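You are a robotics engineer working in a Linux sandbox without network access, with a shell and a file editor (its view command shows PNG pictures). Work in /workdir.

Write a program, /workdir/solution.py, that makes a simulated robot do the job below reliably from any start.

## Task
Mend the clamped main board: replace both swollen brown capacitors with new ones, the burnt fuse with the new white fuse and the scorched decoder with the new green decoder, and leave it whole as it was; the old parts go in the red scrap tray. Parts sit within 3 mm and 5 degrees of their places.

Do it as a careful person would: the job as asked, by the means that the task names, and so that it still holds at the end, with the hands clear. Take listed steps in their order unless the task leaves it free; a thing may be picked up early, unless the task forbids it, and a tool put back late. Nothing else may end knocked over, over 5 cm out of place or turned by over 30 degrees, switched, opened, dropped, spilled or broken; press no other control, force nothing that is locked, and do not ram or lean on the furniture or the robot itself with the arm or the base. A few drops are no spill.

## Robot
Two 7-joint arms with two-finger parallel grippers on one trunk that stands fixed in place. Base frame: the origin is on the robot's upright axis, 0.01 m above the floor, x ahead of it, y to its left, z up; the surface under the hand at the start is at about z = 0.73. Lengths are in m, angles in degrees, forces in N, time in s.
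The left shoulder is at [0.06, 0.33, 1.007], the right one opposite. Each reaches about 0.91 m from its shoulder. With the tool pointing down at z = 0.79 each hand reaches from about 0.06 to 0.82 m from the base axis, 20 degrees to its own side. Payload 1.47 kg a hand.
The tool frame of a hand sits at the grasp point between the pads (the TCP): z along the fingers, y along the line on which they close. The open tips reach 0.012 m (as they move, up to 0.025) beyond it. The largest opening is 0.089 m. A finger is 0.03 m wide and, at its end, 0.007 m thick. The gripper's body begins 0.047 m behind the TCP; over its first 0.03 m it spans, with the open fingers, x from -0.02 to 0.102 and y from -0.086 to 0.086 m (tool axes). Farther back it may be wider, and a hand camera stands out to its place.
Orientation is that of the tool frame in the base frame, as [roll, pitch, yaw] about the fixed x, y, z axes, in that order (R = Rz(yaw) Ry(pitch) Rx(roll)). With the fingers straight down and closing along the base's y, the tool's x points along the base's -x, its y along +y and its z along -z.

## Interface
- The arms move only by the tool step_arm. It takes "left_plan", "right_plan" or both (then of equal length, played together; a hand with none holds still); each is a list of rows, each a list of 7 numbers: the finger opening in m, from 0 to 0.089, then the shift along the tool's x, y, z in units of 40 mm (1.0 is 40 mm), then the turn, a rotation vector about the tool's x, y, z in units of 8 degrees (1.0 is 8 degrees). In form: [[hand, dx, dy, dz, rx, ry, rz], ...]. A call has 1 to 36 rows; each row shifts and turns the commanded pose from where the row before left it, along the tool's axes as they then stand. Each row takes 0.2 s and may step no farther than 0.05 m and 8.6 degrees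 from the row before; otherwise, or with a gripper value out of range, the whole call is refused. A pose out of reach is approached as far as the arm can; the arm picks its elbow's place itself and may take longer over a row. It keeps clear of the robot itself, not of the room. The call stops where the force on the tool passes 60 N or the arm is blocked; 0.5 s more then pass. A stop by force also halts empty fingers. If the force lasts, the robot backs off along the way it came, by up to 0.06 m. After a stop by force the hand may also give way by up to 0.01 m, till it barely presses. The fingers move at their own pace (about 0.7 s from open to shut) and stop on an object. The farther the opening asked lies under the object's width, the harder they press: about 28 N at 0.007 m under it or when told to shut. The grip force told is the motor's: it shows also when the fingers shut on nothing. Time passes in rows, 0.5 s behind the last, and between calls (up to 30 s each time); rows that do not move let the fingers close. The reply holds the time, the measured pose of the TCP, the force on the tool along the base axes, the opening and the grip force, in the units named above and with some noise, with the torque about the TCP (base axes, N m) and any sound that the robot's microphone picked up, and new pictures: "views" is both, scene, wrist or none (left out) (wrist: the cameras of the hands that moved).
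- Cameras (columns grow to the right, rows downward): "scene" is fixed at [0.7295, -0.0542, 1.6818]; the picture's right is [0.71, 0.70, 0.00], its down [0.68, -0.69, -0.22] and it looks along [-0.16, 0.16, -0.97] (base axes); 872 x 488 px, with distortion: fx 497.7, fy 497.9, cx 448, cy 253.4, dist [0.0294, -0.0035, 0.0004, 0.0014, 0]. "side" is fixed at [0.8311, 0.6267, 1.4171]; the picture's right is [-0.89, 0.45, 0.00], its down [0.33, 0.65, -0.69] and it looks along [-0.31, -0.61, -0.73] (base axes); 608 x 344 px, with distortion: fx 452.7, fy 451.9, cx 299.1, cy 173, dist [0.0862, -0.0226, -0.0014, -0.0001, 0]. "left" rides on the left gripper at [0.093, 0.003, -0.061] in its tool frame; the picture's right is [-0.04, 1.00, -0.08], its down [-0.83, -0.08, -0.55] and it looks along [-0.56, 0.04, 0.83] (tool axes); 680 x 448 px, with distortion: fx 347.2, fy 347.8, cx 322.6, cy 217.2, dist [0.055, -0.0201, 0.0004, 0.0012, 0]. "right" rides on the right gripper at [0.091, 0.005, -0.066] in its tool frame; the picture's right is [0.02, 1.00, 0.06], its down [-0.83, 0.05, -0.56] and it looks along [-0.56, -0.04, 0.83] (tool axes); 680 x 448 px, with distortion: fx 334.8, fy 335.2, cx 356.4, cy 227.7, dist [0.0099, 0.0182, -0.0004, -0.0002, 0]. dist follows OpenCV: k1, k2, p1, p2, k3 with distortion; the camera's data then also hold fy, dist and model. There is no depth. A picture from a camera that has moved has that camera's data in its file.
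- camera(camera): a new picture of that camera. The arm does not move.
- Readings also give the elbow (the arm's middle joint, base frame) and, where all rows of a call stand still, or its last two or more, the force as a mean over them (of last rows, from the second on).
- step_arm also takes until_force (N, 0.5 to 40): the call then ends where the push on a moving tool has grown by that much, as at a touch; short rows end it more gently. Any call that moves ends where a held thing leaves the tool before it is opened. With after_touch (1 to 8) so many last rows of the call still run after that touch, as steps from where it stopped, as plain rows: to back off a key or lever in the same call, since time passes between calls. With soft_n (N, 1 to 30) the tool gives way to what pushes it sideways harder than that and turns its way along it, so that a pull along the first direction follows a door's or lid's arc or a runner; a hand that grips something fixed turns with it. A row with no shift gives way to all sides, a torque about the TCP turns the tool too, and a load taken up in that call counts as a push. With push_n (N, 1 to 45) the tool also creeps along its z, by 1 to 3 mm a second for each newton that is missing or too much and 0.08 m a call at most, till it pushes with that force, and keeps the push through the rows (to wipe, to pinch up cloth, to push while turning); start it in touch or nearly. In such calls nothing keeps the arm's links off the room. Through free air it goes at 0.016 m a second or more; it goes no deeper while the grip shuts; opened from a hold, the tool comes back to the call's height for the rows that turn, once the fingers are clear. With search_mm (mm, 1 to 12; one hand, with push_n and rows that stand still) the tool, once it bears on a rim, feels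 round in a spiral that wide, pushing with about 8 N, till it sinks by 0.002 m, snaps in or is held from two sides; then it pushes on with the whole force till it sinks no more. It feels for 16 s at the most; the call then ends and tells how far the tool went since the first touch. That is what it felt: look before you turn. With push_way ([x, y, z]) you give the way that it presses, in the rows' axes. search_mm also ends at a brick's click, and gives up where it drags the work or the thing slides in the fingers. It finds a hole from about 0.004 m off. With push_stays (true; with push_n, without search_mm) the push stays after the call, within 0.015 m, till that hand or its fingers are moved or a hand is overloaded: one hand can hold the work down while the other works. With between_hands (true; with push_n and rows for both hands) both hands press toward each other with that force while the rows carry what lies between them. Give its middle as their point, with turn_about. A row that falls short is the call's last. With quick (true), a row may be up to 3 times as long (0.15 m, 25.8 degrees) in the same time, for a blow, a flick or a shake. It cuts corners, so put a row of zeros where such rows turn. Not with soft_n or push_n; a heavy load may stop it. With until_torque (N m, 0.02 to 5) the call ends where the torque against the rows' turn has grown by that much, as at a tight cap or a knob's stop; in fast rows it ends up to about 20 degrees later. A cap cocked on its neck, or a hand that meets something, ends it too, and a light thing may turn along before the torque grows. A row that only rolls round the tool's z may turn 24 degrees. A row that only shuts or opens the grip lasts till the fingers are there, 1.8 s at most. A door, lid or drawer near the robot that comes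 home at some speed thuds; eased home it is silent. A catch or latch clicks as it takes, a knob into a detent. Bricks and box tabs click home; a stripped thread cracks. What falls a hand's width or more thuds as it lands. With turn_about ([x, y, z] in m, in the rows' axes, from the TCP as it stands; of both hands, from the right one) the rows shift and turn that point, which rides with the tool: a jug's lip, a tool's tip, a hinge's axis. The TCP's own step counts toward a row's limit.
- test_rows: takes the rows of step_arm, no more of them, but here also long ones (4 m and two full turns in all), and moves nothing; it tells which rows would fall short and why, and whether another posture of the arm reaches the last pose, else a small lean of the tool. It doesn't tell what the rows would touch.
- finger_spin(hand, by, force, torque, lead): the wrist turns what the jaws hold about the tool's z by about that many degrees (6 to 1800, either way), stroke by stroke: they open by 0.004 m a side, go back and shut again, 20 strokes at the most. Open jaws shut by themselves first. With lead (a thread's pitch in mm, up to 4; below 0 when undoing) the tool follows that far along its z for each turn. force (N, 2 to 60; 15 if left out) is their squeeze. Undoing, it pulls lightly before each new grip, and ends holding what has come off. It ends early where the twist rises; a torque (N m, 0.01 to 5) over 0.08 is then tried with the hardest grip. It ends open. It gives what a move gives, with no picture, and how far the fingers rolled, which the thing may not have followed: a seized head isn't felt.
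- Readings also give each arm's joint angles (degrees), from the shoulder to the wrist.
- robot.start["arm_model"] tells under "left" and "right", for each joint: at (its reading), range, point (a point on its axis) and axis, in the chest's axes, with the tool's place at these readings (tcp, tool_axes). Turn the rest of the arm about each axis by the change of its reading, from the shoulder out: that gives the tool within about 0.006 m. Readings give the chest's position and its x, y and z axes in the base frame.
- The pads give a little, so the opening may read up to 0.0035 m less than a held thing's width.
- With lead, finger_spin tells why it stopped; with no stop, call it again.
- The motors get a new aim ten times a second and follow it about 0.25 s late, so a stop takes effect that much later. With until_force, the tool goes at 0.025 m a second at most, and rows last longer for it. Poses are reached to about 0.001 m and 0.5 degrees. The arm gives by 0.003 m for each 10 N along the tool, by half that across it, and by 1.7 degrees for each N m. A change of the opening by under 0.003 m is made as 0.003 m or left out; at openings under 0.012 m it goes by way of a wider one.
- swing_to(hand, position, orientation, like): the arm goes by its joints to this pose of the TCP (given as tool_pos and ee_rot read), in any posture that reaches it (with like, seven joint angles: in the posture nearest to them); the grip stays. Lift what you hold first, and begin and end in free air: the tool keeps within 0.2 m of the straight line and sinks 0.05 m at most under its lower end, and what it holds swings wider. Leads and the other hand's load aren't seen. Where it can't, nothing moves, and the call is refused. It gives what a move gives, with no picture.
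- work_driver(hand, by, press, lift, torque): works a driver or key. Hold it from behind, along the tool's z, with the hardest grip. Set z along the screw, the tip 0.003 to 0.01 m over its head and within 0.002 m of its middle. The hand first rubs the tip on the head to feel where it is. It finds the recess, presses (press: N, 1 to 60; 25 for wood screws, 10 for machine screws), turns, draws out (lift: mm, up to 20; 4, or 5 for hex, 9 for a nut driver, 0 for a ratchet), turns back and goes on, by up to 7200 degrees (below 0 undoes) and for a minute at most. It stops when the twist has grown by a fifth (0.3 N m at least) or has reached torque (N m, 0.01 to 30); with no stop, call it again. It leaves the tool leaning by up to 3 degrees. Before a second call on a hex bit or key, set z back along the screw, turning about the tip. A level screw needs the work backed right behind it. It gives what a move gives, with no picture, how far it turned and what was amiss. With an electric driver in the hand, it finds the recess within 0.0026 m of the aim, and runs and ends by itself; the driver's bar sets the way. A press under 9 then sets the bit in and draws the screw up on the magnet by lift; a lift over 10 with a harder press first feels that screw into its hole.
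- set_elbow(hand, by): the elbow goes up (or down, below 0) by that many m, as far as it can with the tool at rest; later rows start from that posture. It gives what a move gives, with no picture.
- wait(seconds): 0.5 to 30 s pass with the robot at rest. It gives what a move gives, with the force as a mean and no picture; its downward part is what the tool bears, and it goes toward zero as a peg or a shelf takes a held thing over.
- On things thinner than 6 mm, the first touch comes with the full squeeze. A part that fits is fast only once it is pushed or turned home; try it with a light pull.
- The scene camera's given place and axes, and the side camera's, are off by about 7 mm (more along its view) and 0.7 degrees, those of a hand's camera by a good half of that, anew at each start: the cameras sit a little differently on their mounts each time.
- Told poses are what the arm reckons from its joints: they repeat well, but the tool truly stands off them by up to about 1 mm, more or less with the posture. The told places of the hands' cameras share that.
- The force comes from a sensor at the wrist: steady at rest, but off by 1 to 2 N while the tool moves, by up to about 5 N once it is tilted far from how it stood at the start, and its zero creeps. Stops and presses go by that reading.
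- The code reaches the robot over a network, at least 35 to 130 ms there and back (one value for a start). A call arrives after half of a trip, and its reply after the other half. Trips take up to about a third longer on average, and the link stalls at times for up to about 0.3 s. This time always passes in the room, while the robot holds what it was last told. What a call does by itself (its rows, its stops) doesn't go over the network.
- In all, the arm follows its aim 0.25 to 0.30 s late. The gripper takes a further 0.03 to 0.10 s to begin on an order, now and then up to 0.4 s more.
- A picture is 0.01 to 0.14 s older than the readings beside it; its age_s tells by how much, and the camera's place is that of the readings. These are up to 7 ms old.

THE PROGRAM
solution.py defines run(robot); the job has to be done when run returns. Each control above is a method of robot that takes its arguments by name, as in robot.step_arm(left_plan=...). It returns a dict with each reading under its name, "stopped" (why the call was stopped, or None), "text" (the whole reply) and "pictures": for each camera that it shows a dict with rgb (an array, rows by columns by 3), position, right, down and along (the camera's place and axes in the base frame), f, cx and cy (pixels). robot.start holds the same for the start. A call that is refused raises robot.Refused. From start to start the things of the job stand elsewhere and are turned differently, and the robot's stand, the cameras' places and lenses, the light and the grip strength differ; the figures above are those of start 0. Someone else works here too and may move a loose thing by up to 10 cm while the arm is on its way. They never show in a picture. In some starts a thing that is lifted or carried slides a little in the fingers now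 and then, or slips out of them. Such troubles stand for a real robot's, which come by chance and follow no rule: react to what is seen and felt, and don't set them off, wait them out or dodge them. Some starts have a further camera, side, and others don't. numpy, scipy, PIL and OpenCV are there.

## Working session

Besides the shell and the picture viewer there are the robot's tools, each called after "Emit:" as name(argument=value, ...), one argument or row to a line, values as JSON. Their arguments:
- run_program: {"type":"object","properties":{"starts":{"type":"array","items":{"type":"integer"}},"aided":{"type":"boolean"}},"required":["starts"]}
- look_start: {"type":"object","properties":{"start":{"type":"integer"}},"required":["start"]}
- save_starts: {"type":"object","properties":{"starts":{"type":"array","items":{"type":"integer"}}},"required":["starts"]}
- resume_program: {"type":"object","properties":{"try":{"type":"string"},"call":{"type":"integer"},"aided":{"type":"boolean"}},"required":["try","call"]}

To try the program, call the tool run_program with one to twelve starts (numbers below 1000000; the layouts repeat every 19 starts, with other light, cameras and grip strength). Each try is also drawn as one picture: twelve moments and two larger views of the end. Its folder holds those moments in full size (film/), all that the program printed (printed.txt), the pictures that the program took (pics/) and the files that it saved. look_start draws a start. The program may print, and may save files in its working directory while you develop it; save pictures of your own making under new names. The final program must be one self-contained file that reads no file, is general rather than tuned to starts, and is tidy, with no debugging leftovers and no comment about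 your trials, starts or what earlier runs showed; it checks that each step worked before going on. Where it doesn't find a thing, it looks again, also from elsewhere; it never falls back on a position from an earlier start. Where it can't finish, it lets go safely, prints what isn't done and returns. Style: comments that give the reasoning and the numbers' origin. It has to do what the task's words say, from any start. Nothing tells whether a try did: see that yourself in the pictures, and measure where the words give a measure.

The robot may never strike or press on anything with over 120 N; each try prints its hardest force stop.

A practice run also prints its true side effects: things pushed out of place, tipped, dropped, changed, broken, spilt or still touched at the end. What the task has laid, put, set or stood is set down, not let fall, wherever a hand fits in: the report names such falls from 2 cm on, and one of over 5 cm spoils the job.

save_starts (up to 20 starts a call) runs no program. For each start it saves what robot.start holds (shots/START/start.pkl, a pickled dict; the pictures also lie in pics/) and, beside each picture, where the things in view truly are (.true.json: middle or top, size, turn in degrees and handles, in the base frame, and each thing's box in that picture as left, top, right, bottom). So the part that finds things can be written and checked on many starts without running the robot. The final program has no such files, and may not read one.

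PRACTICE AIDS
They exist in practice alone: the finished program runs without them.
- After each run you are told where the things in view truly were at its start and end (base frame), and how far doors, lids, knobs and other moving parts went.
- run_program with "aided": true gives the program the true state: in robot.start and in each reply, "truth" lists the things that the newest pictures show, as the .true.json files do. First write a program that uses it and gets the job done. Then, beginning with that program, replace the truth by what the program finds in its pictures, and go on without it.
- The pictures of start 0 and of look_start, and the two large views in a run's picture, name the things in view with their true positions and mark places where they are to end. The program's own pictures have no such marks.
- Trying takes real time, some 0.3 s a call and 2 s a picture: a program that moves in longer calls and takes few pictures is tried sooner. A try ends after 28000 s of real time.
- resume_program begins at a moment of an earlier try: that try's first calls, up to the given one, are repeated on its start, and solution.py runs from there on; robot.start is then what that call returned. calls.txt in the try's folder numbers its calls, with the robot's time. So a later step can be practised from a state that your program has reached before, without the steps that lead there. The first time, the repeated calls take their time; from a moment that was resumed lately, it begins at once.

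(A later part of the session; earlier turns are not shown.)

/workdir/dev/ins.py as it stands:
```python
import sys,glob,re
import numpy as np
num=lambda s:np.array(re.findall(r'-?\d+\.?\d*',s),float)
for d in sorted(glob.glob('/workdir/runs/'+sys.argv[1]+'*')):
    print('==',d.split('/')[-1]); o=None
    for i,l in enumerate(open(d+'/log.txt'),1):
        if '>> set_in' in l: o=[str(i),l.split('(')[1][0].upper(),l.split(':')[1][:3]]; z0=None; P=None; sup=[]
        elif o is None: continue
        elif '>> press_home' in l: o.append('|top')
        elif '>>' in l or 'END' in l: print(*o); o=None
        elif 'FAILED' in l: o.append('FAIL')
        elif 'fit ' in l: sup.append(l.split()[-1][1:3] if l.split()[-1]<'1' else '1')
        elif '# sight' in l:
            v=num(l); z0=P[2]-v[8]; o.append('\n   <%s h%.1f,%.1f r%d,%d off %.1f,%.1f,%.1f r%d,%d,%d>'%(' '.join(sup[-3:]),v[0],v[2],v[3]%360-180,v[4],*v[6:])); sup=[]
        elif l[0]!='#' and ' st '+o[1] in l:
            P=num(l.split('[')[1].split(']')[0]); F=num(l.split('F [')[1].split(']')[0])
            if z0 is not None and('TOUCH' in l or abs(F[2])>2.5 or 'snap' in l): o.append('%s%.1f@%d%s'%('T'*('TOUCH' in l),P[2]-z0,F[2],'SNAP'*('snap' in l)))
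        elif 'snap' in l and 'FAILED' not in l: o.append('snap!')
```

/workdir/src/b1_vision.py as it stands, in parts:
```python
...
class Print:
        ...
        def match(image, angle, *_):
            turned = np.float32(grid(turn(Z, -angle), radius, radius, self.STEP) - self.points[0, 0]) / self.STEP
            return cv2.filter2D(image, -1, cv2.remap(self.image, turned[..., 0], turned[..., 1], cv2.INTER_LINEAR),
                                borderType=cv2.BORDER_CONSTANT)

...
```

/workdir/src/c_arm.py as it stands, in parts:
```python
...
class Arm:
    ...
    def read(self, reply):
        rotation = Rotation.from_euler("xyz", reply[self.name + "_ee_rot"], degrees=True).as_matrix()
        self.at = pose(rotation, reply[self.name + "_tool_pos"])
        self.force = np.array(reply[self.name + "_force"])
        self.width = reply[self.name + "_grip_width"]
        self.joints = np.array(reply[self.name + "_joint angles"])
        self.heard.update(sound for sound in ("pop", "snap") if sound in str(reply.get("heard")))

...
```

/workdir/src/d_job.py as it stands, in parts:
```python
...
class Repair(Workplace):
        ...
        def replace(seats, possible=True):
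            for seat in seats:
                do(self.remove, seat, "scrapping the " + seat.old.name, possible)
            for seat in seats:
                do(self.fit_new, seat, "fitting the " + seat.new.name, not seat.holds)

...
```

Emit:
run_program(
  starts=[115,116,117,118,119,120,121,122],
)

```text
start 115: the program ran to its end; ended at 1036 s after 663 calls; force stops 0; side effects: none; picture: runs/030_start115/film.png
truly, at the start (base frame, m): clamped main board middle [0.616, -0.095, 0.771], turned -86.0 degrees; new blue capacitor middle [0.672, 0.15, 0.763], turned 114.0 degrees; new blue capacitor middle [0.653, 0.084, 0.763], turned -98.0 degrees; new white fuse middle [0.58, 0.024, 0.755], turned -144.0 degrees; new green decoder middle [0.475, -0.011, 0.752], turned -161.0 degrees; tin shield cover middle [0.637, -0.142, 0.795], turned -86.0 degrees; swollen brown capacitor middle [0.584, -0.032, 0.796], turned -86.0 degrees; swollen brown capacitor middle [0.641, -0.028, 0.796], turned -86.0 degrees; burnt fuse middle [0.578, -0.096, 0.787], turned -86.0 degrees; red scrap tray top [0.666, -0.352, 0.756], turned -83.0 degrees; slate work mat middle [0.612, -0.114, 0.754], turned -83.0 degrees; red scrap tray middle [0.666, -0.352, 0.765], turned -83.0 degrees
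truly, at the end (base frame, m): clamped main board middle [0.615, -0.095, 0.771], turned -86.0 degrees; new blue capacitor middle [0.641, -0.028, 0.796], turned -86.0 degrees; new blue capacitor middle [0.583, -0.032, 0.796], turned -86.0 degrees; new white fuse middle [0.578, -0.095, 0.786], turned 94.0 degrees; new green decoder middle [0.636, -0.141, 0.793], turned -85.0 degrees; tin shield cover middle [0.441, -0.171, 0.761], turned -26.0 degrees; swollen brown capacitor middle [0.685, -0.339, 0.767], turned 47.0 degrees; swollen brown capacitor middle [0.636, -0.352, 0.767], turned 128.0 degrees; burnt fuse middle [0.674, -0.385, 0.759], turned 175.0 degrees; scorched decoder middle [0.672, -0.378, 0.772], turned -91.0 degrees; red scrap tray top [0.666, -0.352, 0.756], turned -83.0 degrees; slate work mat middle [0.612, -0.114, 0.754], turned -83.0 degrees; red scrap tray middle [0.666, -0.352, 0.765], turned -83.0 degrees; blue cloth middle [0.573, -0.557, 0.765], its own corners [[0.703, -0.605, 0.745], [0.657, -0.53, 0.745], [0.509, -0.495, 0.745], [0.442, -0.639, 0.766]], 28% lying open
nes, spread, reaches)
                 ~~~^^^^^^^^^^^^^^^^^^^^^^^^^^^
  File "solution.py", line 2239, in g
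    if name=='fit': L.note('  fit',[f.name for f in _tb.extract_stack(limit=3)[:2] if f.name not in('refine','g')][-1],r[0],'%.2f'%r[1])
                                   ~~~~~~~~~~~~~~~~~~~~~~~~~~~~~~~~~~~~~~~~~~~~~~~~~~~~~~~~~~~~~~~~~~~~~~~~~~~~~~~^^^^
IndexError: list index out of range

start 116: the program ran to its end; ended at 995 s after 675 calls; force stops 0; side effects: none; picture: runs/030_start116/film.png
truly, at the start (base frame, m): clamped main board middle [0.66, -0.006, 0.764], turned -88.0 degrees; new blue capacitor middle [0.807, 0.25, 0.752], turned 20.0 degrees; new blue capacitor middle [0.801, 0.136, 0.749], turned 3.0 degrees; new white fuse middle [0.656, 0.331, 0.749], turned 44.0 degrees; new green decoder middle [0.56, 0.147, 0.742], turned -178.0 degrees; tin shield cover middle [0.679, -0.051, 0.787], turned -88.0 degrees; swollen brown capacitor middle [0.632, 0.055, 0.788], turned -88.0 degrees; swollen brown capacitor middle [0.687, 0.057, 0.788], turned -88.0 degrees; burnt fuse middle [0.625, -0.005, 0.779], turned -88.0 degrees; red scrap tray top [0.669, -0.215, 0.75], turned -96.0 degrees; slate work mat middle [0.67, 0.017, 0.748], turned -96.0 degrees
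truly, at the end (base frame, m): clamped main board middle [0.66, -0.006, 0.764], turned -88.0 degrees; new blue capacitor middle [0.632, 0.056, 0.788], turned -88.0 degrees; new blue capacitor middle [0.687, 0.057, 0.788], turned -88.0 degrees; new white fuse middle [0.625, -0.005, 0.779], turned -88.0 degrees; new green decoder middle [0.679, -0.05, 0.785], turned -89.0 degrees; tin shield cover middle [0.48, -0.17, 0.755], turned -28.0 degrees; swollen brown capacitor middle [0.688, -0.238, 0.768], turned -128.0 degrees; swollen brown capacitor middle [0.651, -0.199, 0.761], turned -121.0 degrees; burnt fuse middle [0.616, -0.244, 0.753], turned -96.0 degrees; scorched decoder middle [0.643, -0.241, 0.754], turned -91.0 degrees; red scrap tray top [0.669, -0.215, 0.75], turned -96.0 degrees; red scrap tray middle [0.669, -0.215, 0.761], turned -96.0 degrees; slate work mat middle [0.67, 0.017, 0.748], turned -96.0 degrees; blue cloth middle [0.592, -0.488, 0.759], its own corners [[0.716, -0.55, 0.739], [0.679, -0.47, 0.739], [0.535, -0.419, 0.739], [0.453, -0.554, 0.761]], 28% lying open
nes, spread, reaches)
                 ~~~^^^^^^^^^^^^^^^^^^^^^^^^^^^
  File "solution.py", line 2239, in g
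    if name=='fit': L.note('  fit',[f.name for f in _tb.extract_stack(limit=3)[:2] if f.name not in('refine','g')][-1],r[0],'%.2f'%r[1])
                                   ~~~~~~~~~~~~~~~~~~~~~~~~~~~~~~~~~~~~~~~~~~~~~~~~~~~~~~~~~~~~~~~~~~~~~~~~~~~~~~~^^^^
IndexError: list index out of range

start 117: the program ran to its end; ended at 930 s after 641 calls; force stops 1, the hardest at 60 N; side effects: none; picture: runs/030_start117/film.png
truly, at the start (base frame, m): clamped main board middle [0.6, -0.016, 0.771], turned -88.0 degrees; new blue capacitor middle [0.671, 0.23, 0.763], turned 147.0 degrees; new blue capacitor middle [0.725, 0.159, 0.755], turned 18.0 degrees; new white fuse middle [0.5, 0.207, 0.755], turned 71.0 degrees; new green decoder middle [0.507, -0.041, 0.756], turned 0.0 degrees; tin shield cover middle [0.619, -0.062, 0.795], turned -88.0 degrees; swollen brown capacitor middle [0.57, 0.048, 0.796], turned -88.0 degrees; swollen brown capacitor middle [0.627, 0.05, 0.796], turned -88.0 degrees; burnt fuse middle [0.562, -0.015, 0.786], turned -88.0 degrees; red scrap tray top [0.622, -0.264, 0.756], turned -88.0 degrees; red scrap tray middle [0.622, -0.264, 0.767], turned -88.0 degrees; slate work mat middle [0.59, -0.023, 0.754], turned -88.0 degrees
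truly, at the end (base frame, m): clamped main board middle [0.6, -0.015, 0.771], turned -88.0 degrees; new blue capacitor middle [0.627, 0.051, 0.796], turned -88.0 degrees; new blue capacitor middle [0.57, 0.049, 0.796], turned -88.0 degrees; new white fuse middle [0.562, -0.014, 0.786], turned 92.0 degrees; new green decoder middle [0.619, -0.062, 0.792], turned -88.0 degrees; tin shield cover middle [0.424, -0.136, 0.761], turned -29.0 degrees; swollen brown capacitor middle [0.592, -0.284, 0.767], turned -95.0 degrees; swollen brown capacitor middle [0.653, -0.275, 0.767], turned -139.0 degrees; burnt fuse middle [0.59, -0.231, 0.76], turned -109.0 degrees; scorched decoder middle [0.635, -0.246, 0.765], turned -44.0 degrees; red scrap tray top [0.621, -0.264, 0.756], turned -88.0 degrees; red scrap tray middle [0.621, -0.264, 0.767], turned -88.0 degrees; slate work mat middle [0.59, -0.023, 0.754], turned -88.0 degrees; blue cloth middle [0.581, -0.535, 0.765], its own corners [[0.712, -0.579, 0.745], [0.665, -0.505, 0.745], [0.515, -0.474, 0.745], [0.452, -0.619, 0.766]], 28% lying open
nes, spread, reaches)
                 ~~~^^^^^^^^^^^^^^^^^^^^^^^^^^^
  File "solution.py", line 2239, in g
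    if name=='fit': L.note('  fit',[f.name for f in _tb.extract_stack(limit=3)[:2] if f.name not in('refine','g')][-1],r[0],'%.2f'%r[1])
                                   ~~~~~~~~~~~~~~~~~~~~~~~~~~~~~~~~~~~~~~~~~~~~~~~~~~~~~~~~~~~~~~~~~~~~~~~~~~~~~~~^^^^
IndexError: list index out of range

start 118: the program ran to its end; ended at 916 s after 575 calls; force stops 0; side effects: none; picture: runs/030_start118/film.png
truly, at the start (base frame, m): clamped main board middle [0.617, -0.026, 0.768], turned -92.0 degrees; new blue capacitor middle [0.74, -0.036, 0.753], turned 89.0 degrees; new blue capacitor middle [0.808, 0.179, 0.753], turned -18.0 degrees; new white fuse middle [0.547, 0.236, 0.753], turned -108.0 degrees; new green decoder middle [0.516, -0.032, 0.754], turned 20.0 degrees; tin shield cover middle [0.633, -0.074, 0.792], turned -92.0 degrees; swollen brown capacitor middle [0.593, 0.039, 0.793], turned -92.0 degrees; swollen brown capacitor middle [0.649, 0.036, 0.793], turned -92.0 degrees; burnt fuse middle [0.58, -0.023, 0.784], turned -92.0 degrees; red scrap tray top [0.645, -0.255, 0.754], turned -89.0 degrees; red scrap tray middle [0.645, -0.255, 0.763], turned -89.0 degrees; slate work mat middle [0.616, -0.017, 0.751], turned -89.0 degrees
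truly, at the end (base frame, m): clamped main board middle [0.616, -0.026, 0.768], turned -92.0 degrees; new blue capacitor middle [0.648, 0.037, 0.793], turned -92.0 degrees; new blue capacitor middle [0.592, 0.039, 0.793], turned -92.0 degrees; new white fuse middle [0.579, -0.022, 0.784], turned -92.0 degrees; new green decoder middle [0.632, -0.073, 0.79], turned -92.0 degrees; tin shield cover middle [0.465, -0.091, 0.759], turned -33.0 degrees; swollen brown capacitor middle [0.63, -0.206, 0.764], turned -75.0 degrees; swollen brown capacitor middle [0.642, -0.297, 0.764], turned 44.0 degrees; burnt fuse middle [0.622, -0.248, 0.757], turned -94.0 degrees; scorched decoder middle [0.639, -0.245, 0.759], turned -77.0 degrees; red scrap tray top [0.645, -0.255, 0.754], turned -89.0 degrees; red scrap tray middle [0.645, -0.255, 0.763], turned -89.0 degrees; slate work mat middle [0.616, -0.017, 0.751], turned -89.0 degrees; blue cloth middle [0.602, -0.528, 0.763], its own corners [[0.733, -0.574, 0.743], [0.687, -0.5, 0.743], [0.537, -0.467, 0.743], [0.473, -0.611, 0.764]], 28% lying open
nes, spread, reaches)
                 ~~~^^^^^^^^^^^^^^^^^^^^^^^^^^^
  File "solution.py", line 2239, in g
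    if name=='fit': L.note('  fit',[f.name for f in _tb.extract_stack(limit=3)[:2] if f.name not in('refine','g')][-1],r[0],'%.2f'%r[1])
                                   ~~~~~~~~~~~~~~~~~~~~~~~~~~~~~~~~~~~~~~~~~~~~~~~~~~~~~~~~~~~~~~~~~~~~~~~~~~~~~~~^^^^
IndexError: list index out of range

start 119: the program ran to its end; ended at 839 s after 540 calls; force stops 0; side effects: none; picture: runs/030_start119/film.png
truly, at the start (base frame, m): clamped main board middle [0.604, -0.097, 0.769], turned -87.0 degrees; new blue capacitor middle [0.702, 0.081, 0.761], turned 175.0 degrees; new blue capacitor middle [0.757, 0.146, 0.754], turned 167.0 degrees; new white fuse middle [0.56, 0.212, 0.754], turned -111.0 degrees; new green decoder middle [0.542, 0.102, 0.755], turned 58.0 degrees; tin shield cover middle [0.623, -0.142, 0.792], turned -87.0 degrees; swollen brown capacitor middle [0.574, -0.036, 0.793], turned -87.0 degrees; swollen brown capacitor middle [0.629, -0.033, 0.793], turned -87.0 degrees; burnt fuse middle [0.568, -0.097, 0.784], turned -87.0 degrees; red scrap tray top [0.606, -0.297, 0.755], turned -94.0 degrees; red scrap tray middle [0.606, -0.297, 0.766], turned -94.0 degrees; slate work mat middle [0.601, -0.062, 0.752], turned -95.0 degrees
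truly, at the end (base frame, m): clamped main board middle [0.603, -0.097, 0.769], turned -87.0 degrees; new blue capacitor middle [0.628, -0.033, 0.794], turned -87.0 degrees; new blue capacitor middle [0.573, -0.035, 0.793], turned -87.0 degrees; new white fuse middle [0.567, -0.097, 0.784], turned -87.0 degrees; new green decoder middle [0.623, -0.141, 0.79], turned -87.0 degrees; tin shield cover middle [0.422, -0.17, 0.76], turned -27.0 degrees; swollen brown capacitor middle [0.566, -0.323, 0.766], turned 18.0 degrees; swollen brown capacitor middle [0.629, -0.332, 0.766], turned 97.0 degrees; burnt fuse middle [0.614, -0.284, 0.758], turned -87.0 degrees; scorched decoder middle [0.587, -0.255, 0.759], turned -6.0 degrees; red scrap tray top [0.606, -0.297, 0.755], turned -94.0 degrees; slate work mat middle [0.6, -0.062, 0.752], turned -95.0 degrees; red scrap tray middle [0.606, -0.297, 0.766], turned -94.0 degrees; blue cloth middle [0.545, -0.557, 0.764], its own corners [[0.671, -0.613, 0.744], [0.631, -0.535, 0.744], [0.485, -0.49, 0.744], [0.409, -0.629, 0.765]], 28% lying open
Trouble: the right hand missed the new decoder
nes, spread, reaches)
                 ~~~^^^^^^^^^^^^^^^^^^^^^^^^^^^
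  File "solution.py", line 2239, in g
    if name=='fit': L.note('  fit',[f.name for f in _tb.extract_stack(limit=3)[:2] if f.name not in('refine','g')][-1],r[0],'%.2f'%r[1])
                                   ~~~~~~~~~~~~~~~~~~~~~~~~~~~~~~~~~~~~~~~~~~~~~~~~~~~~~~~~~~~~~~~~~~~~~~~~~~~~~~~^^^^
IndexError: list index out of range

start 120: the program ran to its end; ended at 848 s after 562 calls; force stops 0; side effects: none; picture: runs/030_start120/film.png
truly, at the start (base frame, m): clamped main board middle [0.589, -0.15, 0.772], turned -88.0 degrees; new blue capacitor middle [0.716, 0.013, 0.756], turned -117.0 degrees; new blue capacitor middle [0.777, -0.203, 0.756], turned -1.0 degrees; new white fuse middle [0.558, 0.155, 0.756], turned -27.0 degrees; new green decoder middle [0.455, -0.006, 0.749], turned -113.0 degrees; tin shield cover middle [0.608, -0.197, 0.796], turned -88.0 degrees; swollen brown capacitor middle [0.559, -0.086, 0.797], turned -88.0 degrees; swollen brown capacitor middle [0.616, -0.084, 0.797], turned -88.0 degrees; burnt fuse middle [0.551, -0.149, 0.788], turned -88.0 degrees; red scrap tray top [0.597, -0.356, 0.757], turned -92.0 degrees; slate work mat middle [0.581, -0.113, 0.755], turned -92.0 degrees; red scrap tray middle [0.597, -0.356, 0.767], turned -92.0 degrees
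truly, at the end (base frame, m): clamped main board middle [0.588, -0.15, 0.772], turned -88.0 degrees; new blue capacitor middle [0.558, -0.085, 0.797], turned -87.0 degrees; new blue capacitor middle [0.615, -0.083, 0.797], turned -88.0 degrees; new white fuse middle [0.55, -0.149, 0.788], turned -88.0 degrees; new green decoder middle [0.608, -0.196, 0.794], turned -88.0 degrees; tin shield cover middle [0.411, -0.171, 0.763], turned -28.0 degrees; swollen brown capacitor middle [0.6, -0.387, 0.768], turned -105.0 degrees; swollen brown capacitor middle [0.62, -0.344, 0.768], turned -77.0 degrees; burnt fuse middle [0.595, -0.351, 0.76], turned -88.0 degrees; scorched decoder middle [0.582, -0.353, 0.764], turned -88.0 degrees; red scrap tray top [0.597, -0.356, 0.757], turned -92.0 degrees; slate work mat middle [0.581, -0.113, 0.755], turned -92.0 degrees; red scrap tray middle [0.597, -0.356, 0.767], turned -92.0 degrees
nes, spread, reaches)
                 ~~~^^^^^^^^^^^^^^^^^^^^^^^^^^^
  File "solution.py", line 2239, in g
    if name=='fit': L.note('  fit',[f.name for f in _tb.extract_stack(limit=3)[:2] if f.name not in('refine','g')][-1],r[0],'%.2f'%r[1])
                                   ~~~~~~~~~~~~~~~~~~~~~~~~~~~~~~~~~~~~~~~~~~~~~~~~~~~~~~~~~~~~~~~~~~~~~~~~~~~~~~~^^^^
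IndexError: list index out of range

start 121: the program ran to its end; ended at 921 s after 601 calls; force stops 0; side effects: none; picture: runs/030_start121/film.png
truly, at the start (base frame, m): clamped main board middle [0.647, -0.039, 0.767], turned -87.0 degrees; new blue capacitor middle [0.708, 0.095, 0.759], turned -58.0 degrees; new blue capacitor middle [0.811, 0.221, 0.751], turned -46.0 degrees; new white fuse middle [0.629, 0.293, 0.751], turned -122.0 degrees; new green decoder middle [0.599, 0.203, 0.752], turned -40.0 degrees; tin shield cover middle [0.668, -0.085, 0.791], turned -87.0 degrees; swollen brown capacitor middle [0.616, 0.024, 0.792], turned -87.0 degrees; swollen brown capacitor middle [0.673, 0.027, 0.792], turned -87.0 degrees; burnt fuse middle [0.61, -0.039, 0.783], turned -87.0 degrees; red scrap tray top [0.684, -0.239, 0.752], turned -90.0 degrees; slate work mat middle [0.66, 0.002, 0.75], turned -90.0 degrees; red scrap tray middle [0.684, -0.239, 0.762], turned -90.0 degrees
truly, at the end (base frame, m): clamped main board middle [0.647, -0.039, 0.767], turned -87.0 degrees; new blue capacitor middle [0.673, 0.028, 0.792], turned -87.0 degrees; new blue capacitor middle [0.616, 0.024, 0.792], turned -87.0 degrees; new white fuse middle [0.609, -0.039, 0.782], turned 93.0 degrees; new green decoder middle [0.667, -0.085, 0.789], turned -87.0 degrees; tin shield cover middle [0.481, -0.171, 0.758], turned -47.0 degrees; swollen brown capacitor middle [0.684, -0.258, 0.763], turned -112.0 degrees; swollen brown capacitor middle [0.664, -0.224, 0.763], turned -123.0 degrees; burnt fuse middle [0.707, -0.214, 0.755], turned -167.0 degrees; scorched decoder middle [0.719, -0.247, 0.756], turned -92.0 degrees; red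 scrap tray top [0.684, -0.239, 0.752], turned -90.0 degrees; red scrap tray middle [0.684, -0.239, 0.762], turned -90.0 degrees; slate work mat middle [0.66, 0.002, 0.75], turned -90.0 degrees; blue cloth middle [0.634, -0.509, 0.761], its own corners [[0.763, -0.558, 0.741], [0.719, -0.483, 0.741], [0.57, -0.446, 0.741], [0.503, -0.589, 0.762]], 28% lying open
Trouble: the left hand missed the new capacitor
nes, spread, reaches)
                 ~~~^^^^^^^^^^^^^^^^^^^^^^^^^^^
  File "solution.py", line 2239, in g
    if name=='fit': L.note('  fit',[f.name for f in _tb.extract_stack(limit=3)[:2] if f.name not in('refine','g')][-1],r[0],'%.2f'%r[1])
                                   ~~~~~~~~~~~~~~~~~~~~~~~~~~~~~~~~~~~~~~~~~~~~~~~~~~~~~~~~~~~~~~~~~~~~~~~~~~~~~~~^^^^
IndexError: list index out of range

start 122: the program ran to its end; ended at 1159 s after 748 calls; force stops 0; side effects: none; picture: runs/030_start122/film.png
truly, at the start (base frame, m): clamped main board middle [0.646, -0.008, 0.761], turned -80.0 degrees; new blue capacitor middle [0.81, 0.271, 0.746], turned 141.0 degrees; new blue capacitor middle [0.716, 0.169, 0.753], turned 139.0 degrees; new white fuse middle [0.556, 0.326, 0.746], turned -64.0 degrees; new green decoder middle [0.551, 0.102, 0.747], turned -10.0 degrees; tin shield cover middle [0.67, -0.049, 0.783], turned -80.0 degrees; swollen brown capacitor middle [0.609, 0.047, 0.785], turned -80.0 degrees; swollen brown capacitor middle [0.662, 0.057, 0.785], turned -80.0 degrees; burnt fuse middle [0.611, -0.013, 0.776], turned -80.0 degrees; red scrap tray top [0.677, -0.196, 0.747], turned -89.0 degrees; slate work mat middle [0.649, 0.032, 0.745], turned -89.0 degrees
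truly, at the end (base frame, m): clamped main board middle [0.646, -0.008, 0.761], turned -80.0 degrees; new blue capacitor middle [0.609, 0.048, 0.785], turned -79.0 degrees; new blue capacitor middle [0.664, 0.038, 0.778], turned -171.0 degrees; new white fuse middle [0.61, -0.012, 0.776], turned -80.0 degrees; new green decoder middle [0.67, -0.049, 0.781], turned -80.0 degrees; tin shield cover middle [0.482, -0.17, 0.752], turned -20.0 degrees; swollen brown capacitor middle [0.658, -0.238, 0.758], turned 56.0 degrees; swollen brown capacitor middle [0.707, -0.206, 0.758], turned -141.0 degrees; burnt fuse middle [0.674, -0.169, 0.75], turned -140.0 degrees; scorched decoder middle [0.67, -0.199, 0.751], turned 1.0 degrees; red scrap tray top [0.677, -0.196, 0.747], turned -89.0 degrees; red scrap tray middle [0.677, -0.196, 0.758], turned -89.0 degrees; slate work mat middle [0.649, 0.032, 0.745], turned -89.0 degrees; blue cloth middle [0.636, -0.479, 0.757], its own corners [[0.767, -0.525, 0.736], [0.72, -0.451, 0.736], [0.571, -0.418, 0.736], [0.507, -0.563, 0.758]], 28% lying open
Trouble: the new capacitor did not snap home
Trouble: the new capacitor did not come out
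Trouble: the left hand missed the new capacitor
Trouble: the left hand missed the new capacitor
Trouble: the left hand missed the new capacitor
nes, spread, reaches)
                 ~~~^^^^^^^^^^^^^^^^^^^^^^^^^^^
  File "solution.py", line 2239, in g
    if name=='fit': L.note('  fit',[f.name for f in _tb.extract_stack(limit=3)[:2] if f.name not in('refine','g')][-1],r[0],'%.2f'%r[1])
                                   ~~~~~~~~~~~~~~~~~~~~~~~~~~~~~~~~~~~~~~~~~~~~~~~~~~~~~~~~~~~~~~~~~~~~~~~~~~~~~~~^^^^
IndexError: list index out of range
```

```bash
cd /workdir && sed -i "s/\[f.name for f in _tb.extract_stack(limit=3)\[:2\] if f.name not in('refine','g')\]\[-1\]/[f.name for f in _tb.extract_stack(limit=8) if f.name not in('refine','g')][-1]/" dev/log.py && grep -c "limit=8" dev/log.py; python dev/ins.py 030 | awk '/^==/{print; next} /cap/{p=1} /^[0-9]+ [LR] (fus|dec|cov)/{p=0} p' | sed -E 's/( -?[0-9.]+@[0-9]){2,} / .. /; s/( -?[0-9.]+@1[0-9]){3,} / .. /g' | cut -c1-230; grep -n FAILED runs/030*/log.txt | cut -c1-150
```

```text
1
== 030_start115
279 R cap 
   <.8 1 .9 h0.6,25.8 r-2,1 off -0.8,0.7,14.6 r-1,-1,0> T5.1@0 .. .. 0.2@17SNAP -0.7@6
419 L cap 
   <.6 .9 .9 h-0.8,25.7 r0,0 off -0.4,-0.4,14.0 r0,0,0> T4.9@0 .. .. -0.5@17SNAP -0.6@6 -0.6@3
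== 030_start116
280 L cap 
   <.3 1 1 h-0.7,24.9 r1,0 off -0.3,-0.1,14.4 r1,0,-1> T6.7@0 .. .. 3.9@20 3.2@19 3.2@22 3.1@22 2.9@24 2.6@10 2.7@4 
   <.6 1 .9 h-0.6,24.9 r0,0 off 0.1,0.1,2.8 r0,0,0> |top T16.8@0 .. .. 16.9@20 16.8@23 16.7@24 16.6@26 13.4@31SNAP 13.4@13 13.5@7 13.4@3
461 L cap 
   <.7 .9 1 h-0.9,25.0 r0,0 off -0.6,-0.3,14.8 r1,0,0> T6.7@0 .. .. 4.4@21 4.2@19 4.2@23 4.2@23 2.8@24 2.9@9 2.9@3 
   <.7 1 1 h-0.7,24.8 r0,0 off 0.5,0.2,2.9 r0,0,0> |top T16.6@0 .. .. 16.7@21 16.7@22 16.6@24 16.6@25 16.0@32 13.0@39SNAP 13.2@14 13.3@6
== 030_start117
247 R cap 
   <.8 .3 .9 h-0.5,25.7 r0,0 off -0.2,-1.1,13.7 r0,0,0> T6.7@1 .. .. 4.4@20 4.2@20 4.2@21 4.2@23 3.1@24 3.1@25 3.0@12 3.0@5 
   <.4 .9 .8 h-0.9,26.0 r0,0 off -0.0,0.4,3.0 r0,0,-1> |top T17.8@1 .. .. 17.8@21 17.8@24 17.7@25 17.5@27 16.9@34 13.5@41SNAP 14.2@18 14.0@10 14.2@3
418 R cap 
   <.8 .8 .9 h-0.7,26.4 r1,0 off -0.3,-0.5,13.3 r0,0,0> T7.2@1 .. .. 4.8@21 4.8@21 4.8@23 4.7@26 4.8@8 5.3@5 5.7@3 
   <.7 .7 .9 h-0.8,26.5 r1,0 off -0.6,0.0,7.0 r0,0,0> 
   <.7 .8 .9 h-0.7,26.4 r1,0 off -1.2,0.6,19.6 r0,0,0> T7.0@1 .. .. 4.9@21 4.8@22 4.7@22 4.7@23 4.5@25 3.5@26 3.5@9 3.5@4 
   <.8 .5 .5 h-0.8,26.6 r0,0 off -0.5,0.1,3.5 r0,0,0> |top T17.4@0 .. .. 17.4@20 17.4@21 17.3@24 17.2@26 16.2@33 13.8@2SNAP
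== 030_start118
260 L cap 
   <.6 1 .9 h-1.0,25.0 r0,0 off -0.7,-0.5,14.1 r0,1,0> T5.2@0 .. 3.1@10 2.9@9 2.7@13 2.6@13 -0.5@12SNAP -0.5@3
436 L cap 
   <.8 1 .9 h-0.5,25.4 r1,0 off 0.2,-0.5,13.6 r1,1,0> T3.5@0 .. -1.4@5SNAP
== 030_start119
219 R cap 
   <.8 1 .9 h1.1,26.1 r-1,1 off -0.3,0.3,13.7 r-1,-1,0> T6.2@0 .. -0.3@5SNAP
349 L cap 
   <.8 .8 1 h-0.1,27.5 r0,-1 off 0.3,-1.0,13.1 r0,1,3> T4.9@0 .. 0.0@6SNAP
== 030_start120
252 R cap 
   <.7 .9 1 h0.1,27.9 r-1,0 off 0.0,0.2,12.4 r-1,0,-3> T5.6@1 .. .. -1.1@11SNAP -0.8@4
387 R cap 
   <.8 1 .9 h-0.2,26.3 r1,0 off 0.3,-0.1,14.3 r1,0,0> T6.4@0 .. 3.2@10 2.5@12 -0.6@9SNAP
== 030_start121
267 L cap 
   <.5 1 1 h-0.3,26.9 r-9,-5 off -0.7,-0.8,13.8 r0,0,0> T4.6@0 .. 0.0@6SNAP 0.0@2
431 R cap 
   <.9 .8 .9 h-1.4,25.2 r-9,5 off -0.3,-0.6,14.0 r0,0,0> T4.9@0 .. 0.3@10SNAP 0.3@3
== 030_start122
238 R cap 
   <.9 1 1 h-0.7,25.5 r-9,6 off -0.6,0.0,13.6 r-1,0,0> T6.9@0 .. .. 4.0@20 4.0@21 3.9@22 3.8@23 3.5@25 3.4@23 3.4@26 2.9@12 2.9@5 
   <.9 1 .9 h-1.0,25.1 r-13,7 off -0.5,0.8,3.3 r-3,-1,-1> |top T20.1@1 .. .. 19.8@21 19.8@22 19.7@24 19.6@25 19.5@27 19.1@31 19.0@3 19.2@4 19.3@5 19.1@7 19.2@8 .. 19.4@5 19.2@3 FAIL
593 L cap 
   <.6 .7 .9 h-1.4,25.0 r0,0 off -0.7,-0.5,14.5 r0,0,0> T6.1@1 .. .. 3.9@22 3.5@21 3.5@22 3.5@24 2.3@24 1.9@27 2.2@8 2.2@3 
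   <.5 .6 1 h-1.8,24.2 r-3,-2 off 0.4,0.6,2.8 r-3,1,1> |top T17.3@1 .. .. 17.1@21 17.1@22 17.1@24 17.0@27 16.1@33 13.2@40SNAP 13.5@15 13.6@5
runs/030_start119/log.txt:677:# FAILED in pick_up the right hand missed the new decoder
runs/030_start121/log.txt:339:# FAILED in pick_up the left hand missed the new capacitor
runs/030_start122/log.txt:338:# FAILED in fit_new the new capacitor did not snap home
runs/030_start122/log.txt:376:# FAILED in fit_new the new capacitor did not come out
runs/030_start122/log.txt:406:# FAILED in fit_new the left hand missed the new capacitor
runs/030_start122/log.txt:449:# FAILED in fit_new the left hand missed the new capacitor
runs/030_start122/log.txt:494:# FAILED in fit_new the left hand missed the new capacitor
```

```bash
cd /workdir && ./ls2 030_start122 283 410 | grep -v "settle\|plan_pull" | cut -c1-125 | awk '!/ L 12 /'
```

```text
212 R 1 [658.8 55 816.3] F [-0.8 -1.8 26.3] w 20.4 
213 R 1 [660 55.7 815.8] F [-4.1 -3.3 12.4] w 20.4 
214 R 1 [660.1 55.8 815.8] F [-1.4 -1.3 5.3] w 20.4 
215 R 1 [660.3 55.9 815.8] F [-1.7 -0.8 2.1] w 20.4 
216 R 1 [660.2 55.9 815.8] F [-1.2 -0.6 1] w 20.4 
288:217 camera right
289:218 camera left
sight held T([-1 -0.2 25.1] [167 7 120]) off T([-0.5 0.8 3.3] [-3 -1 -1])
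219 R 1 [658.2 54.3 815.7] F [-0.7 -1.1 0.3] w 20.4 
220 R 1 [657.9 54.2 815.7] F [2.7 0.8 -0.9] w 20.4 
221 R 1 [658.2 54.3 815.8] F [-1.8 -1.8 1.2] w 20.4 
222 R 1 [658.1 54.3 815.8] F [-0.1 -0.5 0.6] w 20.4 
223 R 1 [658.2 54.3 815.8] F [0.3 0 0.6] w 34 
224 R 3 [657.7 53.7 845.8] F [0.2 0.1 0.2] w 34 
>> press_home (right seat:capacitor)
225 R 1 [657.8 53.7 845.9] F [0.3 0 0.4] w 0 
226 R 13 [670 64.5 838.6] F [0.4 0 0.3] w 0 
227 R 8 until_=3 [670 64.8 832.6] F [0.3 0.2 1.2] w 0 TOUCH 
228 R 1 [670.1 64.8 832.6] F [0.4 0.3 2.3] w 0 
229 R 1 [669.6 64.8 832.6] F [0.4 0.2 4.4] w 0 
230 R 1 [670.5 65.1 832.5] F [0.3 -0.4 6.5] w 0 
231 R 1 [669.9 64.9 832.6] F [0.2 0.8 7.1] w 0 
232 R 1 [670 64.9 832.6] F [0.2 0.5 8.7] w 0 
233 R 1 [670.2 64.9 832.6] F [0 0.3 9.7] w 0 
234 R 1 [670.3 64.9 832.6] F [0.2 0.4 11.6] w 0 
235 R 1 [670.7 64.7 832.6] F [0.2 -0.1 13.5] w 0 
236 R 1 [670.5 64.9 832.6] F [0.6 -0.6 14.6] w 0 
237 R 1 [669.7 64.9 832.6] F [0.3 0.1 17.1] w 0 
238 R 1 [670.5 65.1 832.3] F [0.4 -0.1 18.2] w 0 
239 R 1 [670.5 65.3 832.3] F [0.5 0.1 19.2] w 0 
240 R 1 [670.4 65.2 832.3] F [0.4 0.8 21.5] w 0 
241 R 1 [670 64.9 832.3] F [0.5 0.3 22.6] w 0 
242 R 1 [670.6 65.3 832.2] F [0.8 0.7 24.2] w 0 
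243 R 1 [669.8 65 832.1] F [0.5 0.5 25.2] w 0 
244 R 1 [670.7 65.7 832] F [1 0.6 27] w 0 
lag [-6.3 -4.8 -26.6]
245 R 8 push_n=31.34323427683828 [670.6 65.4 831.6] F [1.1 1.1 31.5] w 0 
lag [-7.3 -5.6 -31.1]
246 R 8 push_n=35.656523397504095 [671.9 65.8 831.5] F [0.5 0.4 3.4] w 0 the arm was blocked 
247 R 1 [670.6 65.5 831.7] F [0.3 0.2 4.6] w 0 
248 R 1 [670.4 65.3 831.8] F [0.3 0.9 5.6] w 0 
249 R 1 [670 65 831.6] F [0.2 0.6 7.5] w 0 
250 R 1 [669.9 65 831.7] F [0.3 0.8 8.4] w 0 
251 R 1 [670.2 65 831.7] F [0.1 0.3 10.4] w 0 
252 R 1 [670.5 65.1 831.7] F [0.7 0.4 12.1] w 0 
253 R 1 [670.6 65.2 831.8] F [0.2 0.2 13] w 0 
254 R 1 [671.5 65.7 831.9] F [0.1 0.1 5.7] w 0 
255 R 1 [672.8 66.1 831.7] F [0.1 0 3.2] w 0 
256 R 1 [673.4 66.8 832.3] F [0.4 0.2 0.6] w 0 
257 R 3 [669.5 65.3 857.9] F [0.3 0 0.3] w 0 
FAILED in fit_the capacitor did not snap home
>> let_go ()
258 L 4 [572.1 125.9 821.1] F [-0.4 0.2 0.4] w 88.4 
259 L 3 [571.7 126.2 867.2] F [-0.2 0 0.6] w 88.4 
260 sw L 0 [349.7 380 969.7] F [-0.2 0.2 0.6] w 88.4 [-9 -35 0 148 0 67 -9] 
261 sw R 0 [349.6 -379.8 970.1] F [-0.1 0 0.4] w 0 [-9 -35 0 148 0 67 -9] 
>> fit_(seat:capacitor)
262 R 1 [350.1 -379.6 970.3] F [0.2 0.2 0.2] w 0 
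263 sw R 0 [626.3 20.2 856] F [0.5 -0.1 0.9] w 0 [22 40 1 82 35 55 -7] 
264 R 2 [626.5 20.2 837.8] F [0.5 0.2 0.7] w 0 
349:265 camera right
266 R 2 until_=4 [626.2 21 797.2] F [0.5 0 0.5] w 0 
267 R 6 until_=3 [626.3 20.4 790.8] F [0.2 -0.1 1] w 0 TOUCH 
268 R 1 [626.1 20.2 790.8] F [3.6 2.2 7.3] w 0 
269 R 1 [626 20 790.8] F [2.9 1.4 15.6] w 0 
270 L 1 [349.4 379.8 970.1] F [-0.2 -0.1 0.5] w 34.9 
271 sw L 0 [666.7 71.1 860.7] F [-0.2 0 0.3] w 34.9 [12 46 2 69 30 69 71] 
272 L 2 [666.5 69.7 854] F [0 0.2 0.4] w 34.9 
359:273 camera left
274 L 15 [666.3 69.6 808.9] F [-0.4 -0.1 0.5] w 34.9 
277 L 1 [666.5 69 808.6] F [-0.5 0.2 0.2] w 20.4 
278 L 1 [666.5 69 808.6] F [-0.5 0.3 0.3] w 20.4 
279 L 1 [666.6 69 808.7] F [-1.2 -0.3 -1.6] w 20.4 
280 L 1 [667.6 68.9 812.2] F [-7.6 5.2 8.4] w 20.4 
281 L 13 [668.3 67.9 812.3] F [0 0 0.1] w 20.4 
282 L 1 [668.4 67.9 812.4] F [-0.2 0 0.1] w 20.4 
283 L 1 [668.2 67.9 812.6] F [-0.1 -0.1 0.2] w 34 
284 R 1 [626.7 20.4 790.7] F [-2.5 -1.9 6.4] w 0 
285 R 1 [626.7 20.5 790.7] F [-0.9 -0.9 3.6] w 0 
286 R 1 [626.7 20.5 790.8] F [0.7 0 0.8] w 0 
FAILED in fit_the capacitor did not come out
>> let_go ()
287 L 4 [668 68.2 831.7] F [-0.3 0.3 0.5] w 34 
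288 R 4 [626.9 20.6 811.4] F [0.5 0 0.4] w 0 
289 L 2 [667.8 68.3 861] F [-0.4 0.1 0.5] w 34 
290 sw L 0 [350 380.1 970.3] F [-0.2 0.4 0.6] w 34 [-9 -35 0 148 0 67 -9] 
291 R 3 [626.2 20.6 855.6] F [0.5 0.1 0.3] w 0 
292 sw R 0 [349.7 -380.7 970.1] F [0 0.6 0.6] w 0 [-9 -35 0 148 0 67 -9] 
>> fit_(seat:capacitor)
293 R 1 [350.3 -380.1 970.3] F [0.5 0.2 0.2] w 0 
294 sw R 0 [626.4 19.3 856.1] F [0.4 0.1 0.1] w 0 [22 40 1 82 35 55 -7] 
295 R 2 [626.3 19.6 836] F [0.7 0 0.3] w 0 
389:296 camera right
297 R 2 until_=4 [625.6 20.7 797.5] F [0.6 0 0.4] w 0 
298 R 6 until_=3 [625.7 20.6 790.9] F [0.1 0 0.9] w 0 TOUCH 
299 R 1 [625.2 20 790.9] F [3.4 2.1 7] w 0 
300 R 1 [625 19.8 791] F [4.5 2.1 16] w 0 
301 L 1 [349.8 380.1 970.3] F [-0.1 0.1 0.8] w 34 
302 sw L 0 [666.7 69.5 859.8] F [-0.4 0 0.2] w 34 [12 46 1 70 30 69 71] 
303 L 2 [666.7 69.8 854.2] F [0 0.5 1] w 34 
399:304 camera left
305 L 15 [666.2 69.1 808.6] F [-0.2 0.3 0.3] w 34 
306 L 1 [666 69.2 808.7] F [-0.2 0.4 0.3] w 0 
307 L 1 [667.2 69.3 808.7] F [-0.1 0.1 0.3] w 34 
FAILED in fit_the left hand missed the capacitor
>> let_go ()
308 L 4 [666.6 69.2 828.8] F [-0.2 0.3 0.2] w 34 
309 R 4 [619.4 16.6 795.6] F [0.6 0 0.2] w 0 
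310 L 4 [612.9 115 859.6] F [0 0.3 0.1] w 34 
```

```bash
cd /workdir && cat > dev/blk.py <<'EOF'
import glob,re,numpy as np
rows=[]
for d in sorted(glob.glob('/workdir/runs/0[23]*')):
    try: L=open(d+'/log.txt').read().split('\n')
    except: continue
    sec=''; J={}
    for i,l in enumerate(L):
        if '>>' in l: sec=l.split()[2]
        m=re.match(r'\d+ [\d.]+ sw ([LR]).*\] w [\d.-]+ (\[.*?\])',l)
        if m: J[m[1]]=m[2]
        if 'push_n' in l and '# lag' in L[i-1] and l[0]!='#':
            lag=np.array(re.findall(r'-?\d+\.?\d*',L[i-1]),float); h=l.split()[3]
            F=l.split('F [')[1].split(']')[0].split()[2]
            rows.append((np.linalg.norm(lag),d.split('/')[-1].replace('start',''),i+1,sec,h,float(l.split('push_n=')[1].split()[0]),F,'BLOCKED' if 'blocked' in l else 'force' if 'force' in l else '', 'snap' if 'snap' in l else '',J.get(h)))
        elif 'blocked' in l and l[0]!='#': print('plain',d.split('/')[-1],i+1,sec,l[:110])
for r in sorted(rows):
    if r[3]=='press_home' and r[0]>29 or r[7]: print('%.0f %s %d %s %s n%.0f F%s %s %s %s'%r)
print(len(rows))
EOF
python dev/blk.py | cut -c1-150 | tail -50; grep -n "blocked" runs/030_start122/calls.txt | head
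```

```text
plain 024_start3 60 press_home 41 679.0 st L 8 push_n=43.412157106222956 [565.7 51.8 841.5] F [0.6 0.1 2.6] w 0.0 stopped in row 8 (left hand
plain 026_start106 106 remove 78 117.6 st R 1  [664.4 110.8 818.9] F [-0.6 -1.4 -6.3] w 21.1 stopped in row 1 (right hand): the arm was bloc
27 030_117 565 press_home R n38 F2.7 force snap [36 36 0 79 0 63 4]
28 026_100 497 press_home L n38 F2.4 force snap [36 35 -1 81 0 63 7]
29 026_107 352 press_home L n35 F2.7 force snap [28 32 0 89 0 48 2]
30 030_116 537 press_home L n37 F39.2  snap [26 36 0 79 0 63 -3]
30 028_105 824 press_home L n40 F44.1   [18 33 1 94 52 47 -103]
31 030_117 328 press_home R n39 F41.5  snap [33 49 1 56 -1 73 2]
32 029_112 604 press_home L n36 F2.5 BLOCKED  [36 50 0 58 -1 61 4]
32 030_122 326 press_home R n36 F3.4 BLOCKED  [31 46 0 66 0 56 -8]
104
```

```bash
cd /workdir && sed -i "s/if r\[3\]=='press_home' and r\[0\]>29 or r\[7\]/if r[3]=='press_home' or r[0]>30/" dev/blk.py; python dev/blk.py | cut -c1-150 | tail -n +3 | awk '$1>23'; for r in 022_start3 023_start3 024_start3 025_start3; do echo $r; grep "push_n\|lag" runs/$r/log.txt | cut -c1-170 | tail -8; done
```

```text
24 026_107 350 press_home L n31 F31.2   [28 32 0 89 0 48 2]
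24 030_117 326 press_home R n32 F34.2   [33 49 1 56 -1 73 2]
25 030_116 360 press_home L n32 F31.6  snap [23 50 0 57 0 72 -4]
25 025_3 78 press_home L n37 F40.4  snap None
26 029_112 602 press_home L n31 F30.7   [36 50 0 58 -1 61 4]
26 026_106 626 press_home L n37 F40.2  snap [21 28 0 93 0 59 -3]
26 026_103 334 press_home R n30 F30.6  snap [30 46 2 66 0 56 -8]
26 027_106 812 press_home L n37 F40.1  snap [21 27 0 94 0 58 -1]
27 029_112 1201 press_home R n36 F36.5  snap [24 25 0 96 0 58 26]
27 030_117 565 press_home R n38 F2.7 force snap [36 36 0 79 0 63 4]
27 030_122 675 press_home L n38 F40.7  snap [27 33 0 85 0 60 8]
27 028_109 788 press_home R n30 F29.6  snap [33 41 1 73 -2 54 5]
28 026_100 497 press_home L n38 F2.4 force snap [36 35 -1 81 0 63 7]
28 030_122 324 press_home R n31 F31.5   [31 46 0 66 0 56 -8]
28 029_112 815 press_home R n37 F39.4  snap [14 53 2 52 12 88 46]
29 026_106 411 press_home L n37 F39.7  snap [19 38 0 76 0 65 -5]
29 026_107 352 press_home L n35 F2.7 force snap [28 32 0 89 0 48 2]
30 030_116 537 press_home L n37 F39.2  snap [26 36 0 79 0 63 -3]
30 028_105 824 press_home L n40 F44.1   [18 33 1 94 52 47 -103]
31 030_117 328 press_home R n39 F41.5  snap [33 49 1 56 -1 73 2]
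32 029_112 604 press_home L n36 F2.5 BLOCKED  [36 50 0 58 -1 61 4]
32 030_122 326 press_home R n36 F3.4 BLOCKED  [31 46 0 66 0 56 -8]
104
022_start3
023_start3
024_start3
39 674.1 st L 8 push_n=29.520266832231613 [566.4 48.4 842.3] F [2.1 -1.6 32.0] w 0.0  
40 676.3 st L 8 push_n=36.46621196922729 [564.1 49.3 842.0] F [0.4 -0.8 41.6] w 0.0  
41 679.0 st L 8 push_n=43.412157106222956 [565.7 51.8 841.5] F [0.6 0.1 2.6] w 0.0 stopped in row 8 (left hand): the arm was blocked 
025_start3
# lag [-4.7 3.3 -18.6]
56 685.3 st L 8 push_n=29.740514317564898 [568.0 48.4 840.7] F [-4.5 1.0 32.7] w 0.0  
# lag [-6.0 4.2 -24.1]
57 687.5 st L 8 push_n=36.817035409204124 [567.8 48.1 837.9] F [-4.0 0.2 40.4] w 0.0  snapgrep: runs/022_start3/log.txt: No such file or directory
grep: runs/023_start3/log.txt: No such file or directory
```

```bash
cd /workdir && grep -h "blocked" runs/*/log.txt | grep -v "^#" | cut -c1-170 | tail; ./ls2 030_start119 655 678 | cut -c1-200; ./ls2 030_start121 315 340| cut -c1-200; ./ev2 030_start119 678 720 | grep "examine ->" | head -1;  ./ev2 030_start121 340 380 | grep "examine ->" | head -1
```

```text
391 624.2 sw L 0  [435.2 67.1 935.3] F [-1.4 0.1 -1.7] w 21.6 [113 -92 -78 137 -70 60 -171] stopped (left hand): the arm was blocked (upper arm on something outside) 
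388 655.9 st R 1  [559.1 -19.6 817.8] F [-1.5 -1.0 4.0] w 0.0 stopped in row 1 (right hand): the arm was blocked 
189 299.9 st R 1  [658.1 55.4 831.0] F [0.0 0.0 1.9] w 0.0 stopped in row 1 (right hand): the arm was blocked 
111 160.8 st L 12  [653.1 117.1 911.0] F [-2.4 1.7 -7.0] w 0.0 stopped in row 10 (left hand): the arm was blocked (hand on the other arm) 
41 679.0 st L 8 push_n=43.412157106222956 [565.7 51.8 841.5] F [0.6 0.1 2.6] w 0.0 stopped in row 8 (left hand): the arm was blocked 
78 117.6 st R 1  [664.4 110.8 818.9] F [-0.6 -1.4 -6.3] w 21.1 stopped in row 1 (right hand): the arm was blocked 
399 614.1 st L 8 push_n=36.183427631595535 [657.5 -103.6 844.1] F [0.0 -0.1 2.5] w 0.0 stopped in row 8 (left hand): the arm was blocked 
246 358.1 st R 8 push_n=35.656523397504095 [671.9 65.8 831.5] F [0.5 0.4 3.4] w 0.0 stopped in row 8 (right hand): the arm was blocked 
655:464 camera left
spot_loose -> ((1.54 decoder T([545.2 101 754.2] [90 0 60]))) 0.8s
465 L 3 [520.8 186.8 842.7] F [0.2 -0.4 0.1] w 88.3 
658:466 camera left
fit examine [0.2 0.1 0 0 0 -0.6] 1.00
examine -> T([545.1 101.1 754.2] [90 0 58]) 1.1s
choose_grip -> (right Grip(T([532.4 109.1 775.3] [180 0 148]) 37.6 c2.2) 0.014) 0.0s
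>> pick_up (decoder T([545.1 101.1 754.2] [90 0 58]) right Grip(T([532.4 109.1 775.3] [180 0 148]) 37.6 c2.2) 0.014)
467 R 1 [350.6 -380.5 970.5] F [1 -0.2 0.5] w 51.7 
468 L 2 [521 186.4 858.6] F [0.3 -0.5 0] w 88.3 
469 sw L 0 [349.3 379.9 970.1] F [0.2 -0.6 0.5] w 88.3 [-9 -35 0 148 0 67 -9] 
470 sw R 0 [532.8 110.2 861.7] F [0.5 -0.3 0.7] w 51.7 [43 40 0 76 0 63 -105] 
471 R 3 [533 109.4 820] F [0.7 -0.5 0.6] w 51.7 
669:472 camera right
fit pick_up [-0.1 -0.2 -0.1 0 0 0.3] 0.12
473 R 2 until_=4 [532.7 108.2 786.6] F [0.8 -0.4 0.8] w 51.7 
474 R 12 [532.3 109.3 787.3] F [0.7 -0.4 0.7] w 51.7 
settle [-0.1 0.2 0.4] [0 0.2 0.1]
475 R 6 until_=3 [532.6 109 775.5] F [0.5 -0.2 0.9] w 51.7 
476 R 1 [532.6 109 775.6] F [0.5 -0.2 0.8] w 0 
477 R 1 [532.6 109 775.6] F [0.7 -0.3 0.7] w 51.2 
FAILED in pick_up the right hand missed the decoder
>> let_go ()
234 L 2 [747.9 234.1 845.1] F [0 0 -0.3] w 88.9 
316:235 camera left
spot_loose -> ((1.3 capacitor T([808.7 222.4 750.2] [-130 90 0]))) 0.9s
236 L 3 [707 292.7 844.7] F [-0.1 -0.5 -0.5] w 88.9 
319:237 camera left
fit examine [-0.3 0.3 0 0 0 0] 0.97
examine -> T([809 223.8 750.2] [-90 -80 45]) 2.3s
choose_grip -> (left Grip(T([815.4 217.4 771.4] [180 -20 -45]) 21.4 c0.5) 0.014) 0.0s
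238 L 2 [707.4 294.2 854.9] F [0.1 0.1 -0.4] w 88.9 
239 sw L 0 [448.6 76.4 924.8] F [0.1 -0.1 -0.3] w 88.9 [32 -10 0 145 0 21 0] 
326:240 camera left
>> pick_up (capacitor T([809 223.8 750.2] [-90 -80 45]) left Grip(T([815.4 217.4 771.4] [180 -20 -45]) 21.4 c0.5) 0.014)
241 L 1 [448.1 76.4 924.5] F [0.2 0.1 -0.2] w 34.8 
242 sw L 0 [815.8 217.4 865.5] F [0.4 0.3 -0.1] w 34.8 [4 58 0 50 14 56 -46] 
243 L 3 [814.8 217.2 815.2] F [0.4 0.1 -0.3] w 34.8 
331:244 camera left
fit pick_up [0 0 0 0 0 0] 0.00
245 L 1 until_=4 [815.3 218.1 797.2] F [0.1 0.2 0] w 34.8 
246 L 12 [815.3 217.7 797.2] F [0.1 0.2 -0.2] w 34.8 
settle [-0.1 0.3 0.3] [0.1 0 0]
247 L 13 until_=3 [815 218 771.8] F [0.3 0.2 -0.2] w 34.8 
248 L 1 [815 218 772] F [0.2 0.1 -0.2] w 0 
249 L 1 [815 218 771.9] F [0.3 0.1 -0.2] w 34.8 
FAILED in pick_up the left hand missed the capacitor
>> let_go ()
@484l 690:examine -> [570 161 754] [90 -0 54])
@258l 354:examine -> [845 130 750] [-90 10 32])
```

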